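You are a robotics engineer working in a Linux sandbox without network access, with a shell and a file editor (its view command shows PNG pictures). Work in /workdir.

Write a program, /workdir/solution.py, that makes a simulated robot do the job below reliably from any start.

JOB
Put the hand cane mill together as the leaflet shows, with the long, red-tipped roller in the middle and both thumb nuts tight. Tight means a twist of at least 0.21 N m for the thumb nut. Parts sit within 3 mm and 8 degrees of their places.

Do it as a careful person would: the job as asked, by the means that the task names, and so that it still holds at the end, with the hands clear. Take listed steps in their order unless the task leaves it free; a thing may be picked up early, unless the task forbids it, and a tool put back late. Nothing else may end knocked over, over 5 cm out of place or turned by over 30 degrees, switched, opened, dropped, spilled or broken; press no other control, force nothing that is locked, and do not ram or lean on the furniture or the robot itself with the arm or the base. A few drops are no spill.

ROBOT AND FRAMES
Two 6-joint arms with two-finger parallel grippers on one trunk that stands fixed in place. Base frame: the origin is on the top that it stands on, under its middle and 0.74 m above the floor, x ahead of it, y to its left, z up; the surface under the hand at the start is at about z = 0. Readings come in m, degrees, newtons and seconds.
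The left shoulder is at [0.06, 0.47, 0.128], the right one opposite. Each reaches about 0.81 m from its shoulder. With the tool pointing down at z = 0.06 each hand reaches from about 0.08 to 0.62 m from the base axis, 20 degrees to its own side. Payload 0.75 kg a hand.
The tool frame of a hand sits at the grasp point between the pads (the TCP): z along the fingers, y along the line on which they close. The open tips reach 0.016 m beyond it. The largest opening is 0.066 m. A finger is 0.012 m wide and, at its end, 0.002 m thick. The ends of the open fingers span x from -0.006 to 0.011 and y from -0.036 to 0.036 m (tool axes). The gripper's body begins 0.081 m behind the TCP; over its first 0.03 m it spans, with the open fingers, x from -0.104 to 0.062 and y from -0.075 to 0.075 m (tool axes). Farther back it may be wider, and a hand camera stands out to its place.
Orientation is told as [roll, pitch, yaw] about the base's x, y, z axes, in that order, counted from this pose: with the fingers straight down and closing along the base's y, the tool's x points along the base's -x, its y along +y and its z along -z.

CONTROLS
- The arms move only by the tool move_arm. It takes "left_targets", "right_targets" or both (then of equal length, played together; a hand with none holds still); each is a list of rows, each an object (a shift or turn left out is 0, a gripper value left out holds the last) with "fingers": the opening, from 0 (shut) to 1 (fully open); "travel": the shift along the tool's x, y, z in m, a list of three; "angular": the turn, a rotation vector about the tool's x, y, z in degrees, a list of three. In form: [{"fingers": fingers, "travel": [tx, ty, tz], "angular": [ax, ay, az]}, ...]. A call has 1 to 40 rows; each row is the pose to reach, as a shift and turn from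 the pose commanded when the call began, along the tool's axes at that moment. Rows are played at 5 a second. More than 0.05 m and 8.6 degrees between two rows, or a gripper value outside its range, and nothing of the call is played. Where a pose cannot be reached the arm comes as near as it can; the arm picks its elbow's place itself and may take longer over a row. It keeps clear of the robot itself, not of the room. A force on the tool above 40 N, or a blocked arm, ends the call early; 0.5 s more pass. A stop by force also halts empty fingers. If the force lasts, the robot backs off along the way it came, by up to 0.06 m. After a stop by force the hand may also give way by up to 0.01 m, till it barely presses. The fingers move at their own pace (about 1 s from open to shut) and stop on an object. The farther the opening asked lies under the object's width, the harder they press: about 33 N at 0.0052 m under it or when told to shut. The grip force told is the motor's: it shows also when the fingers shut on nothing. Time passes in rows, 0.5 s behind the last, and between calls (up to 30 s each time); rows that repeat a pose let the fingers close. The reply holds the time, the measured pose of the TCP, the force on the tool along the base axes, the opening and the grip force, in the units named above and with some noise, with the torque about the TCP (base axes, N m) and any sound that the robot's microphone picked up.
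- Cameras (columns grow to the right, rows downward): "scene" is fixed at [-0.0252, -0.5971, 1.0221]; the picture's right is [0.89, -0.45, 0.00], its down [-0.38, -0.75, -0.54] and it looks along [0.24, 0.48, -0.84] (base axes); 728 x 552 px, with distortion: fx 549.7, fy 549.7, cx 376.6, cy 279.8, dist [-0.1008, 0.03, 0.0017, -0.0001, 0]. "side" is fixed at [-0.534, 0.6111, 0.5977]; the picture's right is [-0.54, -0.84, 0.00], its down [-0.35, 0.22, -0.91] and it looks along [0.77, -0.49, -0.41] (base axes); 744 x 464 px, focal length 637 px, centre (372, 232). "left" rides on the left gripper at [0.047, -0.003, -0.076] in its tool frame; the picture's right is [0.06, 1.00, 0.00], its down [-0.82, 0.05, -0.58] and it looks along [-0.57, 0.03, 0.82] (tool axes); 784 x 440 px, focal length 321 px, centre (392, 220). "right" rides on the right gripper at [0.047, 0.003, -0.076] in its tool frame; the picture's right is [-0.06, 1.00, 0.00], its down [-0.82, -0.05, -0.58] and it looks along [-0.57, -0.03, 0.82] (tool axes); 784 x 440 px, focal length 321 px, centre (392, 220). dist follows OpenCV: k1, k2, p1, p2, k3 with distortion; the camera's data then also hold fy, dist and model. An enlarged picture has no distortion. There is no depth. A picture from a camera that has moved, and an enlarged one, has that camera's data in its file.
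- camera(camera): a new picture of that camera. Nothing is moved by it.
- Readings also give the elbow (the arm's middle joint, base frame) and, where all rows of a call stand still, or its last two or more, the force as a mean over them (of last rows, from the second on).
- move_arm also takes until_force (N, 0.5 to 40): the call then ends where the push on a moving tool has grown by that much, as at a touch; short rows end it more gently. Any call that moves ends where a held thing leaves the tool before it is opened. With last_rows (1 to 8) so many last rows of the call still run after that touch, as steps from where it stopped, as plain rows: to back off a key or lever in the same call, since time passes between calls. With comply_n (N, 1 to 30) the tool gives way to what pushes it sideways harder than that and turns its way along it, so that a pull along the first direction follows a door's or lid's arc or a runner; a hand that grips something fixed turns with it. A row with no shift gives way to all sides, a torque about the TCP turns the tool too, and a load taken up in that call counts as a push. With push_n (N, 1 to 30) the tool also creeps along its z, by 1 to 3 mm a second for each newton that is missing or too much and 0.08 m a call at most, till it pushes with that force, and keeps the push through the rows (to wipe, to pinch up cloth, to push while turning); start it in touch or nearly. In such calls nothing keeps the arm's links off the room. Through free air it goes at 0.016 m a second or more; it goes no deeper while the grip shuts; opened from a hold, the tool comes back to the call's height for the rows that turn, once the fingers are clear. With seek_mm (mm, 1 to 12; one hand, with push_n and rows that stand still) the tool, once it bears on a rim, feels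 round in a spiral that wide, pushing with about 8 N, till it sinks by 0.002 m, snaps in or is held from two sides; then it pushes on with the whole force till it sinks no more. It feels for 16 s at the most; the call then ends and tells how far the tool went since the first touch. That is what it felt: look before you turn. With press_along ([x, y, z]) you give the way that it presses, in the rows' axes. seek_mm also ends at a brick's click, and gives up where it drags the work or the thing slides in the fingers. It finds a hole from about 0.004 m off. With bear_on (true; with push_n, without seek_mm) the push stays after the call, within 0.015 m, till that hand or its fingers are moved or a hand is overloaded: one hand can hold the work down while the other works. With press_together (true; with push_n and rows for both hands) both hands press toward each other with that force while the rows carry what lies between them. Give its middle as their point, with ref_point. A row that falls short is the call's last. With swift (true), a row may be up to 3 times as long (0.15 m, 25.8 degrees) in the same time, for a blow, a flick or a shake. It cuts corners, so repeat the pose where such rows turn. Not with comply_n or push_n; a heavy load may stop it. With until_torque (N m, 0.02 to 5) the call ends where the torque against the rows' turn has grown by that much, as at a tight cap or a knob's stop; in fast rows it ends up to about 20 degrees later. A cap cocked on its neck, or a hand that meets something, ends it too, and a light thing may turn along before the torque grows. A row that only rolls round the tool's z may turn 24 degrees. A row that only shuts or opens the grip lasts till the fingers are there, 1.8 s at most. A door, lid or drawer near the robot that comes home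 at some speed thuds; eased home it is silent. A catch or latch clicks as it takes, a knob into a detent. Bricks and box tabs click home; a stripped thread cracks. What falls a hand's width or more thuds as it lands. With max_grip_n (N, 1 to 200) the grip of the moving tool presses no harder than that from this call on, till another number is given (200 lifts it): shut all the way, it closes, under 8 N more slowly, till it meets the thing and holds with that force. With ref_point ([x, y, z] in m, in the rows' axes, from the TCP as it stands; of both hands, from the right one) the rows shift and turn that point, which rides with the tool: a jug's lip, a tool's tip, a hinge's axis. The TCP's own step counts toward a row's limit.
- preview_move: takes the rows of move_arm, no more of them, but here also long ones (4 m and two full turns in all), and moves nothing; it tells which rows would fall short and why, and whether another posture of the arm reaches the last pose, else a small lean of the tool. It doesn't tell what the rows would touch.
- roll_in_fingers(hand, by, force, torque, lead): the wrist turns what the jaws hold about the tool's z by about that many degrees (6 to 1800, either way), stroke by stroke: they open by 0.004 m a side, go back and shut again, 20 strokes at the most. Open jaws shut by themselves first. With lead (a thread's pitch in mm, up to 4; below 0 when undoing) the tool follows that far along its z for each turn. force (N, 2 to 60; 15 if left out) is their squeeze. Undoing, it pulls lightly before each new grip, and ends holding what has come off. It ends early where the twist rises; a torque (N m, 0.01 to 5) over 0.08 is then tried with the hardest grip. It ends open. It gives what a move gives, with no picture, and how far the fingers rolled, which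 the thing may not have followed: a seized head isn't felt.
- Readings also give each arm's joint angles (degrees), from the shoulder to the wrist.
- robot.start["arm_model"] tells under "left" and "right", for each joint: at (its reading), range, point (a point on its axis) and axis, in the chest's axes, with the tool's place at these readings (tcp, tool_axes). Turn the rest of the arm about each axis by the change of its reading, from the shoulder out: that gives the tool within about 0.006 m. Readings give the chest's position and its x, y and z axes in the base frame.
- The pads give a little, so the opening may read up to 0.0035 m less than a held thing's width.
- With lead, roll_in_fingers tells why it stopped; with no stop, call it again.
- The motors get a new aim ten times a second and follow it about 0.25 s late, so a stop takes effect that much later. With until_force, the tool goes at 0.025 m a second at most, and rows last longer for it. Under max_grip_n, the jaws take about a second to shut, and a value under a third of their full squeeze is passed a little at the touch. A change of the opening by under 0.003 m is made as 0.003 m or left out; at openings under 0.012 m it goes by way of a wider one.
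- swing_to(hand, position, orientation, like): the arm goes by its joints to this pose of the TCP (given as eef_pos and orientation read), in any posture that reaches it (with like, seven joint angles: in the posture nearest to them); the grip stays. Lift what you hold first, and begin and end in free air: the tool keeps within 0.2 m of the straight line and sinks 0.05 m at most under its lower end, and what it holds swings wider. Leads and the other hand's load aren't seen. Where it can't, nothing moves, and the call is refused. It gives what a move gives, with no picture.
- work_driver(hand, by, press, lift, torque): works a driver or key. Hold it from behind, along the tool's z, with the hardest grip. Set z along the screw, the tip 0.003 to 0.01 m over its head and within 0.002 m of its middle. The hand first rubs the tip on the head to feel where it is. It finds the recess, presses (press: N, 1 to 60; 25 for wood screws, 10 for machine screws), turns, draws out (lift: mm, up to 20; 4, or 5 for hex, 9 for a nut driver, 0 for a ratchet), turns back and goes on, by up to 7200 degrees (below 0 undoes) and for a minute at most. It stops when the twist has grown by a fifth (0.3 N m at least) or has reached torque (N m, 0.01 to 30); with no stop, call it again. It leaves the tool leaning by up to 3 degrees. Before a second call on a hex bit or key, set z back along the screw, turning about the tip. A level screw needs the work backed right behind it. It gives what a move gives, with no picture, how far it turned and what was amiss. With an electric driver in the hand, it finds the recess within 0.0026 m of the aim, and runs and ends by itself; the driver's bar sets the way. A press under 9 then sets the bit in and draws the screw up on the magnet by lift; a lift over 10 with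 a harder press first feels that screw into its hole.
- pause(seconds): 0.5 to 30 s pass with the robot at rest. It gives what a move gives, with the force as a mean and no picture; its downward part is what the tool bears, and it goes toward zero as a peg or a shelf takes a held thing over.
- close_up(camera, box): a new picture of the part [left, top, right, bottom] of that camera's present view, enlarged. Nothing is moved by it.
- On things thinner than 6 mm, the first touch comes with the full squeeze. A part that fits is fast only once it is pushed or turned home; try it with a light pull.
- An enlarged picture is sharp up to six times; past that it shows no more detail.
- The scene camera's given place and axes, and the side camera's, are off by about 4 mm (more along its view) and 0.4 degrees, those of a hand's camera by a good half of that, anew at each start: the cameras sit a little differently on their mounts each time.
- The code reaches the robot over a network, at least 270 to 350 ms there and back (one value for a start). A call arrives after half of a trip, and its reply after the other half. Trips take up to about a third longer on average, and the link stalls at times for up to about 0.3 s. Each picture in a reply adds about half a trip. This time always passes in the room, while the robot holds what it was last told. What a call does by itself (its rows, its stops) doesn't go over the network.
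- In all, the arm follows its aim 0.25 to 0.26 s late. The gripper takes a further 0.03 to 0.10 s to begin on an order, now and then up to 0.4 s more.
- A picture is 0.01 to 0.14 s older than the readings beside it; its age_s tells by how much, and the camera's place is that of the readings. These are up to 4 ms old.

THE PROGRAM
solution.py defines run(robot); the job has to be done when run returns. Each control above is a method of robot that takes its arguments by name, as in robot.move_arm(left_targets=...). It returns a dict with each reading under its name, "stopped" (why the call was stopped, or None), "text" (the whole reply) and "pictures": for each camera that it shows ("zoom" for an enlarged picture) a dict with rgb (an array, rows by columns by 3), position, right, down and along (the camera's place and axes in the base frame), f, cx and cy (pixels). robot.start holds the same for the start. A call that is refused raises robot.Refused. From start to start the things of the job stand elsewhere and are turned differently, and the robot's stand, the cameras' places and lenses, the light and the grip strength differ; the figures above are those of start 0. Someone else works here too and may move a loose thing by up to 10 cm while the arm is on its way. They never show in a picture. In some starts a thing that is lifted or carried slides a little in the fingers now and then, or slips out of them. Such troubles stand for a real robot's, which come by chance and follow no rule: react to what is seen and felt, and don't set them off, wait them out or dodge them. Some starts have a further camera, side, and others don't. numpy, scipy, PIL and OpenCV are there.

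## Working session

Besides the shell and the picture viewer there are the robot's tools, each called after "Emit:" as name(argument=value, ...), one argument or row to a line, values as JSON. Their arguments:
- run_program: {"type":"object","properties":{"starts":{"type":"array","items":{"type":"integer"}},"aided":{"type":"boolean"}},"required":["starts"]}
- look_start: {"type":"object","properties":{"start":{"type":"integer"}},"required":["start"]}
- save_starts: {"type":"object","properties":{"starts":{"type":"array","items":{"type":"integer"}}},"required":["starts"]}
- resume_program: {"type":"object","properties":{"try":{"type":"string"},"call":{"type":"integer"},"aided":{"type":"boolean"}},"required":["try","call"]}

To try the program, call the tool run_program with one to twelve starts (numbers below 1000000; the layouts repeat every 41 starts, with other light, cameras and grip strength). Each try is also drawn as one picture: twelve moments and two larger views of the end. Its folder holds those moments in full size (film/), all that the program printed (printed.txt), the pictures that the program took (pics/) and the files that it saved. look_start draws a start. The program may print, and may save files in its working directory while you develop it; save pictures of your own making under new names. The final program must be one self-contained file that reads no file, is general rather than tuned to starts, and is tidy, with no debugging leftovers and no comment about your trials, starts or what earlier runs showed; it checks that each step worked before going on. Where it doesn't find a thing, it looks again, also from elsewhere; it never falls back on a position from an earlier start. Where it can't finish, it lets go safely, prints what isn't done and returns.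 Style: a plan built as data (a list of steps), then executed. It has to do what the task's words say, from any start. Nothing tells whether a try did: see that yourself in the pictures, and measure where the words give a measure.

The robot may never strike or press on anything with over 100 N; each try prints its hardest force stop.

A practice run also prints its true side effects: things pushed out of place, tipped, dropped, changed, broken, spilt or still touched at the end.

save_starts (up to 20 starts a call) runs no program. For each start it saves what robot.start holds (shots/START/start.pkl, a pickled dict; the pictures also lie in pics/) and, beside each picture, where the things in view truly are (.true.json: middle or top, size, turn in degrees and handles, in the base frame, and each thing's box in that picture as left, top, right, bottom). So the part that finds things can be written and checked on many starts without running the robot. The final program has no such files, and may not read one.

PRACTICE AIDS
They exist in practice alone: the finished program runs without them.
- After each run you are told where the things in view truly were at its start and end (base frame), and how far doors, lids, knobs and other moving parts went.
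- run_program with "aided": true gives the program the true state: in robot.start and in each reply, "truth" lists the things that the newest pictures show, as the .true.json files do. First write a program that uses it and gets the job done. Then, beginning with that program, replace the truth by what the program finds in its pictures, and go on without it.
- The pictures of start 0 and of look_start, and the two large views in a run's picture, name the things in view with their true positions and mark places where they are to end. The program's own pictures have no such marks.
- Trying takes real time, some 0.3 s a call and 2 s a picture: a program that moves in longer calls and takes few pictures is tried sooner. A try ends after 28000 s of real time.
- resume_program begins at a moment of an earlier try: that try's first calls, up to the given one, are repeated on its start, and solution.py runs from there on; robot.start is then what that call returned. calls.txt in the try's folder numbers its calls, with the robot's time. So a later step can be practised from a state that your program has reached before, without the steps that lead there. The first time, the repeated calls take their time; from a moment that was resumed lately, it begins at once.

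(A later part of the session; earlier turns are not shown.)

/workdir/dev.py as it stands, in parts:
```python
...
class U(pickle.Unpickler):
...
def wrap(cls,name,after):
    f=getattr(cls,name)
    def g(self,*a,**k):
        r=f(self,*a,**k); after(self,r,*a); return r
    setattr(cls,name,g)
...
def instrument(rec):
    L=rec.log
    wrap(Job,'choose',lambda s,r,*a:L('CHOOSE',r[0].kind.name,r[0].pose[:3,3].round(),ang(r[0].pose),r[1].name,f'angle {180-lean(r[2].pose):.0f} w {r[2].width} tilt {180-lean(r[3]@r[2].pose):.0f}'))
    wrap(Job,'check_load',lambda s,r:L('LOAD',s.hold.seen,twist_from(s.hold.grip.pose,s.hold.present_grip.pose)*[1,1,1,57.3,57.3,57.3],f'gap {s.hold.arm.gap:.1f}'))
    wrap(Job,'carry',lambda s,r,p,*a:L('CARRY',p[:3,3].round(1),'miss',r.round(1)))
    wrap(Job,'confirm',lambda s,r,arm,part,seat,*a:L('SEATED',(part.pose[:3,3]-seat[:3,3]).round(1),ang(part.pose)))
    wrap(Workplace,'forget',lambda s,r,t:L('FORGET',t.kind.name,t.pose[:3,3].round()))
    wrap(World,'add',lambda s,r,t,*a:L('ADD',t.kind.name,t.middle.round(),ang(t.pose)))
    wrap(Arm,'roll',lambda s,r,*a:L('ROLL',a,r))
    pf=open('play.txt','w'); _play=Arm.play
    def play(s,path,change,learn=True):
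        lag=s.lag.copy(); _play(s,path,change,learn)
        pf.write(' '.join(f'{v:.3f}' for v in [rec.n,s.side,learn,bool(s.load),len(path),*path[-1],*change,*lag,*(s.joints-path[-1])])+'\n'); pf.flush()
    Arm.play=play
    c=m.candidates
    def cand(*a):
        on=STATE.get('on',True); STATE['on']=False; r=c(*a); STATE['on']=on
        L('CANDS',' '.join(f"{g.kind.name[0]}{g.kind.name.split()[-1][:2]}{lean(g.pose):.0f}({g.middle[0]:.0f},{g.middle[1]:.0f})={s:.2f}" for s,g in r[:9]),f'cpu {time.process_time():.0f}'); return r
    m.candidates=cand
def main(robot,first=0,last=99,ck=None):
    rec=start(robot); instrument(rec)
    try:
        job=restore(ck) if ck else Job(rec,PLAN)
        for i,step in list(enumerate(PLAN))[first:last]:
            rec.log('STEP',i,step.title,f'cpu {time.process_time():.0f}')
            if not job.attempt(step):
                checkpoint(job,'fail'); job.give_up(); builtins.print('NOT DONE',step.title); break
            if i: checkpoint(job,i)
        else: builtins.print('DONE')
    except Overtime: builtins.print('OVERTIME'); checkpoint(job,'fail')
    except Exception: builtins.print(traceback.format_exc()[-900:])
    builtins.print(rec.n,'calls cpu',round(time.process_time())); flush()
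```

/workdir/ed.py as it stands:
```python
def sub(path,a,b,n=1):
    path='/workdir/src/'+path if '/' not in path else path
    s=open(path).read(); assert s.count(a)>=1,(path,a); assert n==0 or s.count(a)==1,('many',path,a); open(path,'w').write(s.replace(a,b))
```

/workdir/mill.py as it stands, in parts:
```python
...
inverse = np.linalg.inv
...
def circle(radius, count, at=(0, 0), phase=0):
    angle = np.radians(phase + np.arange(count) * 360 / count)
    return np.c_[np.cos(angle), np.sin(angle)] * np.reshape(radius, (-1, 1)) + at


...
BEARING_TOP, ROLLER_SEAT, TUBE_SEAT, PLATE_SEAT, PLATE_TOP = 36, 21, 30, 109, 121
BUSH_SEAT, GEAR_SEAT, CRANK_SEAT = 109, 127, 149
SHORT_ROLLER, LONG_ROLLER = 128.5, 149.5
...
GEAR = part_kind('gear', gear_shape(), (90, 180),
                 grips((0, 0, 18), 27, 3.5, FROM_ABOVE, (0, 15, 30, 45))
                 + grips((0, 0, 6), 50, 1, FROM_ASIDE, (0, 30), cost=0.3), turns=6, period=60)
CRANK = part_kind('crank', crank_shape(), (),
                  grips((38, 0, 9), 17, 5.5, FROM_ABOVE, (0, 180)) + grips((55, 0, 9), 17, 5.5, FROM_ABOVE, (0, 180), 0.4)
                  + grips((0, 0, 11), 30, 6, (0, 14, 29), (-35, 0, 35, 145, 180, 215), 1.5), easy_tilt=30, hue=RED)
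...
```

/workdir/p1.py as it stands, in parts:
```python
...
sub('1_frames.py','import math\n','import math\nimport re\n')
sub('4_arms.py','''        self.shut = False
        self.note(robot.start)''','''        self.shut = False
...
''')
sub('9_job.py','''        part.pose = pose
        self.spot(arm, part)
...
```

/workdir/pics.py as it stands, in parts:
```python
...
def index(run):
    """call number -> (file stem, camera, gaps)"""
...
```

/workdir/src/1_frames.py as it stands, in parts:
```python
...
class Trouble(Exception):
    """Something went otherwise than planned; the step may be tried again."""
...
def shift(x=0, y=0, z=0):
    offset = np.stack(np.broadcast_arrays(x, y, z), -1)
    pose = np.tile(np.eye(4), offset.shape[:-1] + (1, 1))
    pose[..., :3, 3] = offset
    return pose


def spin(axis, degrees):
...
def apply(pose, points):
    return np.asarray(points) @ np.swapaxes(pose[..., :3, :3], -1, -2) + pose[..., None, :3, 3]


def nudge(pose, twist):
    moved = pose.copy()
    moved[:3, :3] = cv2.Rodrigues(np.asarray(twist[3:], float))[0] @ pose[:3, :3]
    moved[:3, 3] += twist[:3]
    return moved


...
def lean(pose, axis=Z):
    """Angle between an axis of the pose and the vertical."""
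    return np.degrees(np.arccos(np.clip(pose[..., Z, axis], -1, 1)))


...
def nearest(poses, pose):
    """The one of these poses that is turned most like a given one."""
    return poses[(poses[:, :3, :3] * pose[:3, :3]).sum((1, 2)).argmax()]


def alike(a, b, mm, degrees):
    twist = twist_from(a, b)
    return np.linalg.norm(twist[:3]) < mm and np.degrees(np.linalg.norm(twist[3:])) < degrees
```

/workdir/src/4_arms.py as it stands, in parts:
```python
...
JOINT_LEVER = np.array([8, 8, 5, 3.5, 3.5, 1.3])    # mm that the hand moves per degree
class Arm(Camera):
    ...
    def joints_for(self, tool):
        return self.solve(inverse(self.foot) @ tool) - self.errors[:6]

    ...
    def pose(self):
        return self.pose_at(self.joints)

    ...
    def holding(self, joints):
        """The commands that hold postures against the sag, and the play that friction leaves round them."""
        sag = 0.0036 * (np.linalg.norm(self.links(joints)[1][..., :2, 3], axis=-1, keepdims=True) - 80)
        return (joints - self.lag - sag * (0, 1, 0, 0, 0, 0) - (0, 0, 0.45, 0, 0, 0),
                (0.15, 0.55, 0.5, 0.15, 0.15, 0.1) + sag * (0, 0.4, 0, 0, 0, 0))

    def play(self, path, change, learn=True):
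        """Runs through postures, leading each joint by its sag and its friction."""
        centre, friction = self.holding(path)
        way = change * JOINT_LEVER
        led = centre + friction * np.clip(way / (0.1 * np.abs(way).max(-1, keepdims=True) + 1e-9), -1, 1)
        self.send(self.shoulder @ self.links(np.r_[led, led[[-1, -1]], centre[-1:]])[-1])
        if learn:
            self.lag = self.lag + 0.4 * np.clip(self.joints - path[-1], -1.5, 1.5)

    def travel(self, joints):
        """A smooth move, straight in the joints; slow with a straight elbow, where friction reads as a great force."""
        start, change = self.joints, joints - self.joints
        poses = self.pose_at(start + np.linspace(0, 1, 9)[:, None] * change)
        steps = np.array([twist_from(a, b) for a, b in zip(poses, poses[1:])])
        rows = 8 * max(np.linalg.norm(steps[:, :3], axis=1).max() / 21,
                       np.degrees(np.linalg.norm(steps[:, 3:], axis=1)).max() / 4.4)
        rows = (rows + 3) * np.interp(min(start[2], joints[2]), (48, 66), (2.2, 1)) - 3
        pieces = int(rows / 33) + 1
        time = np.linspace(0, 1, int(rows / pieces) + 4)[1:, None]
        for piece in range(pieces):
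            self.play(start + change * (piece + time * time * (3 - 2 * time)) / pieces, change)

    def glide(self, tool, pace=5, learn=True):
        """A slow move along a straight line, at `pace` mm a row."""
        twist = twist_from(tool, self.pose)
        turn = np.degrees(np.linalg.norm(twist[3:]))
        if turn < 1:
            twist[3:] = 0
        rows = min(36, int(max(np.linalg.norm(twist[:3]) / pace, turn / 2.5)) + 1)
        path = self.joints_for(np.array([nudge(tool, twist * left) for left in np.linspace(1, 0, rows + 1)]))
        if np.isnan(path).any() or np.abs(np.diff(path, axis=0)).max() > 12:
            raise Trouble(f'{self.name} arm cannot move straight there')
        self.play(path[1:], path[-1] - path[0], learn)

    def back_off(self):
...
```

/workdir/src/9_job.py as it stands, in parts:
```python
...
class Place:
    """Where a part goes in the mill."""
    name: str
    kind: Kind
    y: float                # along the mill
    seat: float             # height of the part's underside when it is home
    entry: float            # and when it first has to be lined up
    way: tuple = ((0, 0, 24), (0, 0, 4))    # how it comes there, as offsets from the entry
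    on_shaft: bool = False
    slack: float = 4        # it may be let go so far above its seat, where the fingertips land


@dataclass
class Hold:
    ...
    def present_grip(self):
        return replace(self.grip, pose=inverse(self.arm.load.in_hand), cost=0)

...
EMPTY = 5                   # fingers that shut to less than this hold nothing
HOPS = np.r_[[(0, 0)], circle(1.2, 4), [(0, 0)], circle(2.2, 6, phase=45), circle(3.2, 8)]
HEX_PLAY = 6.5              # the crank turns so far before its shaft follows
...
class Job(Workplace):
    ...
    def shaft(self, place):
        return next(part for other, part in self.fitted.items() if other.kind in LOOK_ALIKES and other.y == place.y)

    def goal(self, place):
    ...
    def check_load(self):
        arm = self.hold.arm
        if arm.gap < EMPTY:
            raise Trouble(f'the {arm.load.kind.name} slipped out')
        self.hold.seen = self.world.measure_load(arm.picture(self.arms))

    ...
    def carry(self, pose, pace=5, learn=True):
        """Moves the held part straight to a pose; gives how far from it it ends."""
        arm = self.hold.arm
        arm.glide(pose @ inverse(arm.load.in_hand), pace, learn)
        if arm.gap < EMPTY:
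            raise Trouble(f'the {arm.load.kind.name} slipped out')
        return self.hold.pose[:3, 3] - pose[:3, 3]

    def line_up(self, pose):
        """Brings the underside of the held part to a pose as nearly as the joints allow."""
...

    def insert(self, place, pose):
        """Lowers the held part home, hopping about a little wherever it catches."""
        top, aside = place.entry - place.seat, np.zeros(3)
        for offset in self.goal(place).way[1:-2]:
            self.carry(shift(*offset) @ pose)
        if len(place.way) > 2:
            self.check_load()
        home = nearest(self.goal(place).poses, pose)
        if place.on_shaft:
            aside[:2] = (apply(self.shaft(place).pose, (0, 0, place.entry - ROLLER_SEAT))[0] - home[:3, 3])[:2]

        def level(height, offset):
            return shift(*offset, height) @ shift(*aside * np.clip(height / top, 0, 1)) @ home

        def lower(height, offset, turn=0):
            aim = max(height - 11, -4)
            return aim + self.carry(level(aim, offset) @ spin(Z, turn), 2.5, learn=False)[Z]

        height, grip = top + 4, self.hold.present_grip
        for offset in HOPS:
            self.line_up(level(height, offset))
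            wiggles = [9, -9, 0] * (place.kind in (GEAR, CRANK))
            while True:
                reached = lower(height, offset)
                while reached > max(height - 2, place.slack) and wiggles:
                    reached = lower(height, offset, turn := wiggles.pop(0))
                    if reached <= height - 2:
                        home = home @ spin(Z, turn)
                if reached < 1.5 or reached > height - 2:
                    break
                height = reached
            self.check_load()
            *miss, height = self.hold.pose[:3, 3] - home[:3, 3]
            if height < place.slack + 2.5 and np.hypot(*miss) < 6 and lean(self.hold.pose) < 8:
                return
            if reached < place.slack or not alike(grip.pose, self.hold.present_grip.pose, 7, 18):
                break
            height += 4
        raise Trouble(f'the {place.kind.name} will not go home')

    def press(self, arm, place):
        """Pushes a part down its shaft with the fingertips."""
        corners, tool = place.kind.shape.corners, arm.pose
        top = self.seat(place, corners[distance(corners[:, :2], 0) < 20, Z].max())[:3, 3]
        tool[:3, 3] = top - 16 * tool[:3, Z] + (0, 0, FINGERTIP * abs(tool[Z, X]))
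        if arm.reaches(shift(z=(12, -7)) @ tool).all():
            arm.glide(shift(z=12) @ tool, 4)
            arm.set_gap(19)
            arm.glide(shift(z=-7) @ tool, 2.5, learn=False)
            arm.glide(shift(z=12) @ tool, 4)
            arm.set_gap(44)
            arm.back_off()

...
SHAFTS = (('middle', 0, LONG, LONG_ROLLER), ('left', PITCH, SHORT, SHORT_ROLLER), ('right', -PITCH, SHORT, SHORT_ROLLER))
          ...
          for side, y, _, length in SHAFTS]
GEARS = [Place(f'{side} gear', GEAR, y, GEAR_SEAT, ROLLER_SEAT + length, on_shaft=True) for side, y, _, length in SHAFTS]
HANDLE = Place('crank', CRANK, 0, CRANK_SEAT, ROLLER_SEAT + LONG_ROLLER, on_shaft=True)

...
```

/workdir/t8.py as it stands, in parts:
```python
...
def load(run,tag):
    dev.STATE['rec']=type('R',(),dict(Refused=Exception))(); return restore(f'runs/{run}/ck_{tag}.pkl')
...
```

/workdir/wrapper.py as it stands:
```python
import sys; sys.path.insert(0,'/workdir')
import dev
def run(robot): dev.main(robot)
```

Emit:
resume_program(
  try="037_start9",
  call=376,
)

```text
start 9: the program ran to its end; ended at 1025 s after 29 calls; force stops 0; side effects: cm bridge is still touched; picture: runs/039_start9/film.png
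truly, at the start (base frame, m): bronze bush middle [0.061, 0.282, 0.009], turned -62.0 degrees; short roller middle [0.324, 0.57, 0.024], turned 78.0 degrees; gear middle [0.211, -0.051, 0.011], turned 165.0 degrees; bronze bush middle [0.244, 0.524, 0.009], turned 104.0 degrees; long roller middle [0.162, 0.156, 0.075], turned 22.0 degrees; gear middle [0.112, -0.268, 0.011], turned -61.0 degrees; bronze bush middle [0.228, 0.457, 0.009], turned -80.0 degrees; short roller middle [0.476, 0.759, 0.024], turned -13.0 degrees; gear middle [0.234, -0.273, 0.011], turned 94.0 degrees; spacer tube middle [0.416, 0.417, 0.062], turned -102.0 degrees; spacer tube middle [0.405, 0.368, 0.062], turned -102.0 degrees; bridge plate middle [0.445, 0.182, 0.006], turned -96.0 degrees; crank middle [0.422, -0.172, 0.037], turned -54.0 degrees; thumb nut middle [0.421, -0.014, 0.009], turned 46.0 degrees; thumb nut middle [0.307, -0.105, 0.009], turned 127.0 degrees; draining block middle [0.435, 0.505, 0.02], turned -102.0 degrees
truly, at the end (base frame, m): bronze bush middle [0.061, 0.282, 0.009], turned -62.0 degrees; short roller middle [0.3, 0.199, 0.084], turned 75.0 degrees; gear middle [0.211, -0.051, 0.011], turned 165.0 degrees; bronze bush middle [0.244, 0.524, 0.009], turned 104.0 degrees; long roller middle [0.3, 0.15, 0.095], turned 0.0 degrees; gear middle [0.112, -0.268, 0.011], turned -61.0 degrees; bronze bush middle [0.228, 0.457, 0.009], turned -80.0 degrees; short roller middle [0.3, 0.101, 0.084], turned -164.0 degrees; gear middle [0.234, -0.273, 0.011], turned 94.0 degrees; spacer tube middle [0.3, 0.255, 0.07], turned -157.0 degrees; spacer tube middle [0.3, 0.044, 0.07], turned -153.0 degrees; bridge plate middle [0.301, 0.149, 0.118], turned -90.0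 degrees; crank middle [0.422, -0.172, 0.037], turned -54.0 degrees; thumb nut middle [0.421, -0.014, 0.009], turned 46.0 degrees; thumb nut middle [0.307, -0.105, 0.009], turned 127.0 degrees; leaflet middle [0.648, 0.231, 0.133], turned -91.0 degrees
^^^^^^^^^^^^^^^^^^^^^^^^^^^^^
  File "solution.py", line 8, in stir
    path=arm.joints_for(poses@inverse(arm.load.in_hand)); arm.play(path[1:],np.diff(path,axis=0),False)
                                                          ~~~~~~~~^^^^^^^^^^^^^^^^^^^^^^^^^^^^^^^^^^^^^
  File "/workdir/dev.py", line 97, in play
    pf.write(' '.join(f'{v:.3f}' for v in [rec.n,s.side,learn,bool(s.load),len(path),*path[-1],*change,*lag,*(s.joints-path[-1])])+'\n'); pf.flush()
             ~~~~~~~~^^^^^^^^^^^^^^^^^^^^^^^^^^^^^^^^^^^^^^^^^^^^^^^^^^^^^^^^^^^^^^^^^^^^^^^^^^^^^^^^^^^^^^^^^^^^^^^^^^^^^^^^^^^^^
  File "/workdir/dev.py", line 97, in <genexpr>
    pf.write(' '.join(f'{v:.3f}' for v in [rec.n,s.side,learn,bool(s.load),len(path),*path[-1],*change,*lag,*(s.joints-path[-1])])+'\n'); pf.flush()
                        ^^^^^^^
TypeError: unsupported format string passed to numpy.ndarray.__format__

29 calls cpu 2
```

```bash
cd /workdir && sed -i 's/\*path\[-1\],\*change,/*path[-1],*np.atleast_2d(change).sum(0),/' dev.py
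```

```text
(no output)
```

Emit:
resume_program(
  try="037_start9",
  call=376,
)

```text
start 9: the program ran to its end; ended at 1390 s after 172 calls; force stops 0; side effects: cm bridge is still touched; picture: runs/040_start9/film.png
truly, at the start (base frame, m): bronze bush middle [0.061, 0.282, 0.009], turned -62.0 degrees; short roller middle [0.324, 0.57, 0.024], turned 78.0 degrees; gear middle [0.211, -0.051, 0.011], turned 165.0 degrees; bronze bush middle [0.244, 0.524, 0.009], turned 104.0 degrees; long roller middle [0.162, 0.156, 0.075], turned 22.0 degrees; gear middle [0.112, -0.268, 0.011], turned -61.0 degrees; bronze bush middle [0.228, 0.457, 0.009], turned -80.0 degrees; short roller middle [0.476, 0.759, 0.024], turned -13.0 degrees; gear middle [0.234, -0.273, 0.011], turned 94.0 degrees; spacer tube middle [0.416, 0.417, 0.062], turned -102.0 degrees; spacer tube middle [0.405, 0.368, 0.062], turned -102.0 degrees; bridge plate middle [0.445, 0.182, 0.006], turned -96.0 degrees; crank middle [0.422, -0.172, 0.037], turned -54.0 degrees; thumb nut middle [0.421, -0.014, 0.009], turned 46.0 degrees; thumb nut middle [0.307, -0.105, 0.009], turned 127.0 degrees; draining block middle [0.435, 0.505, 0.02], turned -102.0 degrees
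truly, at the end (base frame, m): bronze bush middle [0.061, 0.282, 0.009], turned -62.0 degrees; short roller middle [0.3, 0.199, 0.084], turned 75.0 degrees; gear middle [0.211, -0.051, 0.011], turned 165.0 degrees; bronze bush middle [0.244, 0.524, 0.009], turned 104.0 degrees; long roller middle [0.3, 0.15, 0.095], turned 0.0 degrees; gear middle [0.112, -0.268, 0.011], turned -61.0 degrees; bronze bush middle [0.228, 0.457, 0.009], turned -80.0 degrees; short roller middle [0.3, 0.101, 0.084], turned -164.0 degrees; gear middle [0.234, -0.273, 0.011], turned 94.0 degrees; spacer tube middle [0.3, 0.255, 0.07], turned -158.0 degrees; spacer tube middle [0.3, 0.044, 0.07], turned -153.0 degrees; bridge plate middle [0.3, 0.15, 0.129], turned -90.0 degrees; crank middle [0.422, -0.172, 0.037], turned -54.0 degrees; thumb nut middle [0.421, -0.014, 0.009], turned 46.0 degrees; thumb nut middle [0.307, -0.105, 0.009], turned 127.0 degrees; leaflet middle [0.648, 0.231, 0.133], turned -91.0 degrees
(0, 0, 0) 10.2 1.2 1.9 -0.1 -1.7
(1.5, 0, 0) 10.1 2.5 3.5 -0.1 -3.4
(0, -1.5, 0) 3.2 3.7 0.9 7.9 -4.3
(0, 0, 1.2) 5.8 5.3 2.3 5.3 1.6
(-1.5, 1, 0) 2.0 4.0 3.0 -0.4 -0.9
(0, 1, -1.2) 9.9 4.0 2.0 -0.1 -3.3
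(1, -1, -0.7) 5.2 2.5 3.0 5.2 -7.1
OVERTIME
172 calls cpu 9
```

```bash
cd /workdir && cat > p2.py <<'EOF'
from ed import sub
sub('4_arms.py','''    def play(self, path, change, learn=True):
        """Runs through postures, leading each joint by its sag and its friction."""
        centre, friction = self.holding(path)
        way = change * JOINT_LEVER
        led = centre + friction * np.clip(way / (0.1 * np.abs(way).max(-1, keepdims=True) + 1e-9), -1, 1)
''','''    def play(self, path, learn=True):
        """Runs on from the first of these postures through the rest, leading each joint by its sag and friction."""
        if np.isnan(path).any() or np.abs(np.diff(path, axis=0)).max() > 12:
            raise Trouble(f'{self.name} arm cannot move that way')
        centre, friction = self.holding(path[1:])
        way = np.diff(path, axis=0) * JOINT_LEVER
        led = centre + friction * np.clip(way / (0.1 * np.abs(way).max(1, keepdims=True) + 1e-9), -1, 1)
''')
sub('4_arms.py','''int(rows / pieces) + 4)[1:, None]''','''int(rows / pieces) + 4)[:, None]''')
sub('4_arms.py','''(3 - 2 * time)) / pieces, change)''','''(3 - 2 * time)) / pieces)''')
sub('4_arms.py','''        path = self.joints_for(np.array([nudge(tool, twist * left) for left in np.linspace(1, 0, rows + 1)]))
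        if np.isnan(path).any() or np.abs(np.diff(path, axis=0)).max() > 12:
            raise Trouble(f'{self.name} arm cannot move straight there')
        self.play(path[1:], path[-1] - path[0], learn)
''','''        self.play(self.joints_for(np.array([nudge(tool, twist * left) for left in np.linspace(1, 0, rows + 1)])), learn)
''')
s=open('/workdir/src/9_job.py').read()
a=s.index('    def insert(self'); b=s.index('    def press(self')
s=s[:a]+'''    def insert(self, place, pose):
        """Lowers the held part home; wherever it catches, lifts it a little and weaves it past."""
        top, aside = place.entry - place.seat, np.zeros(3)
        for offset in self.goal(place).way[1:-2]:
            self.carry(shift(*offset) @ pose)
        if len(place.way) > 2:
            self.check_load()
        home = nearest(self.goal(place).poses, pose)
        if place.on_shaft:
            aside[:2] = (apply(self.shaft(place).pose, (0, 0, place.entry - ROLLER_SEAT))[0] - home[:3, 3])[:2]

        def level(height, offset):
            return shift(*offset, height) @ shift(*aside * np.clip(height / top, 0, 1)) @ home

        height, grip = top + 4, self.hold.present_grip
        for hop, offset in enumerate(HOPS):
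            self.line_up(level(height, offset))
            if hop:
                self.weave(level(height - 1, offset), min(10, height + 3), place.twiddle)
                height = self.hold.pose[Z, 3] - home[Z, 3]
            while True:
                aim = max(height - 11, -4)
                reached = aim + self.carry(level(aim, offset), 2.5, learn=False)[Z]
                if reached < 1.5 or reached > height - 2:
                    break
                height = reached
            self.check_load()
            *miss, height = self.hold.pose[:3, 3] - home[:3, 3]
            if height < place.slack + 2.5 and np.hypot(*miss) < 6 and lean(self.hold.pose) < 8:
                return
            if reached < place.slack or not alike(grip.pose, self.hold.present_grip.pose, 7, 18):
                break
            height += 4
        raise Trouble(f'the {place.kind.name} will not go home')

    def weave(self, pose, depth, degrees):
        """Lowers the held part from a pose, moving and turning it to and fro."""
        arm, time = self.hold.arm, np.linspace(0, 1, 31)
        x, y, turn = np.sin(2 * np.pi * np.outer((4, 5, 3), time))
        poses = shift(2.4 * x, 2.4 * y, -depth * time) @ pose @ spin(Z, degrees * turn)
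        arm.play(arm.joints_for(poses @ inverse(arm.load.in_hand)), learn=False)

'''+s[b:]
open('/workdir/src/9_job.py','w').write(s)
sub('9_job.py','''HOPS = np.r_[[(0, 0)], circle(1.2, 4), [(0, 0)], circle(2.2, 6, phase=45), circle(3.2, 8)]''','''HOPS = np.r_[[(0, 0)] * 2, circle(1.6, 4), circle(3.2, 6, phase=45)]''')
sub('9_job.py','''where the fingertips land
''','''where the fingertips land
    twiddle: float = 2      # it is turned so far to and fro where it catches
''')
sub('9_job.py','''GEARS = [Place(f'{side} gear', GEAR, y, GEAR_SEAT, ROLLER_SEAT + length, on_shaft=True) for side, y, _, length in SHAFTS]
HANDLE = Place('crank', CRANK, 0, CRANK_SEAT, ROLLER_SEAT + LONG_ROLLER, on_shaft=True)''','''GEARS = [Place(f'{side} gear', GEAR, y, GEAR_SEAT, ROLLER_SEAT + length, on_shaft=True, twiddle=11)
         for side, y, _, length in SHAFTS]
HANDLE = Place('crank', CRANK, 0, CRANK_SEAT, ROLLER_SEAT + LONG_ROLLER, on_shaft=True, twiddle=11)''')
s=open('dev.py').read()
s=s.replace('''    def play(s,path,change,learn=True):
        lag=s.lag.copy(); _play(s,path,change,learn)''','''    def play(s,path,learn=True):
        lag=s.lag.copy(); _play(s,path,learn); change=path[-1]-path[0]''').replace("len(path),*path[-1]","len(path)-1,*path[-1]")
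s=s.replace("    wrap(Job,'confirm'","    wrap(Job,'weave',lambda s,r,p,*a:L('WEAVE',p[:3,3].round(1),'to',s.hold.pose[:3,3].round(1)))\n    wrap(Job,'confirm'")
open('dev.py','w').write(s)
EOF
python3 p2.py && python3 build.py && cp wrapper.py solution.py && (timeout 550 python3 dry.py 0 1 3 7 15 16 18 20 21 22 24 25 26 2>&1 | cut -c1-200)
```

```text
0 (300, -50) 16 *bushl7 r0 l7 l7>r7 l7 l7>r7 r0 r7>l0 r14 l0>r7 l7 l7>r0 r7 r7 r14 r0 t 1477 calls 478 cpu 18
1 (300, -50) 16 *later7 l14 l7 l51>r7 l7 l0>r0 r0 r0>l7 r0 r7 l7 l0>r7 r7 r7 r14 r0 t 1386 calls 460 cpu 18
3 (300, -50) 16 l14 l7 l0>r7 l7 l0>r7 r7 r21 r0 r14 l7 r21 r7 r14 r14 r0 t 1226 calls 408 cpu 14
7 (300, 50) 16 l75>l45 l0 l7 l0 l0>r7 l14 r7>l0 r0 l0 l0 l14 l14 r7>l7 r14 r14 t 1388 calls 450 cpu 20
15 (300, 0) 16 l45 l0 l21 l0 l7>r0 r14 r0>l0 r7 l14 l0 l7>r7 r14 r0>l0 r7 r0 t 1409 calls 449 cpu 19
16 (200, -150) 16 *gearr37>*gearr14 r7 l0>r7 l0>r7 r7 r21 r0 r0 r0 l0>r0 l0>r0 l0>r0 r0 r0 r0 r0 t 1489 calls 495 cpu 21
18 (300, -150) 16 l0>r7 l0>r7 l45>r7 l7>r7 r21 r0 r0 r0 l0>r0 l0>r0 r21 r0 r0 r7 r0 t 1425 calls 478 cpu 21
20 (250, -50) 16 l14 l7 l21 l0 l7>r7 r0 r14 r0 l7>r7 l7 l21>r0 r0 r7 r21 r0 t 1271 calls 415 cpu 14
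21 (300, -150) 17 r51>r0 l0>r7 l21>r0 r21 l14>r0 r0 r14 r14 r7 r7 l0>r0 r0 r0 r0 r0 t 1353 calls 456 cpu 18
22 (250, -100) 16 r21 l14 l14>r14 l7 l7>r7 r0 r7 r0 r14 l14 l37 r0 r0 r7 r0 t 1274 calls 411 cpu 14
24 (300, 50) 16 l0 l0 l45>l7 l0 l0>r7 r21 l14 r29 l0 l0 l7 l7 r7>l7 r7 r21 t 1277 calls 420 cpu 27
25 (300, -150) 16 r45 l0>r7 l7>r7 r21 l7>r7 r0 r0 r0 l0>r0 l7>r0 r21 r0 r0 r0 r7 t 1378 calls 461 cpu 22
26 (250, 0) 16 * nutr51 l7 l0 l45>r0 l0 l14>r0 r7 l0 r7 l7 l14 l14 r7 r14 r21 r0 t 1344 calls 428 cpu 20
```

```bash
cd /workdir && sed -i "s/builtins.print(rec.n,'calls cpu',round(time.process_time()))/builtins.print(rec.n,'calls cpu',round(time.process_time()),'MB',__import__('resource').getrusage(0).ru_maxrss\/\/1024)/" dev.py && tail -1 dev.py && free -m && df -h /workdir | tail -1 && du -sh runs
```

```text
    builtins.print(rec.n,'calls cpu',round(time.process_time()),'MB',__import__('resource').getrusage(0).ru_maxrss//1024); flush()
               total        used        free      shared  buff/cache   available
Mem:            3984         348        3525          13         353        3636
Swap:              0           0           0
/dev/vda        252G  5.2G   77G   7% /
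3.3G	runs
```

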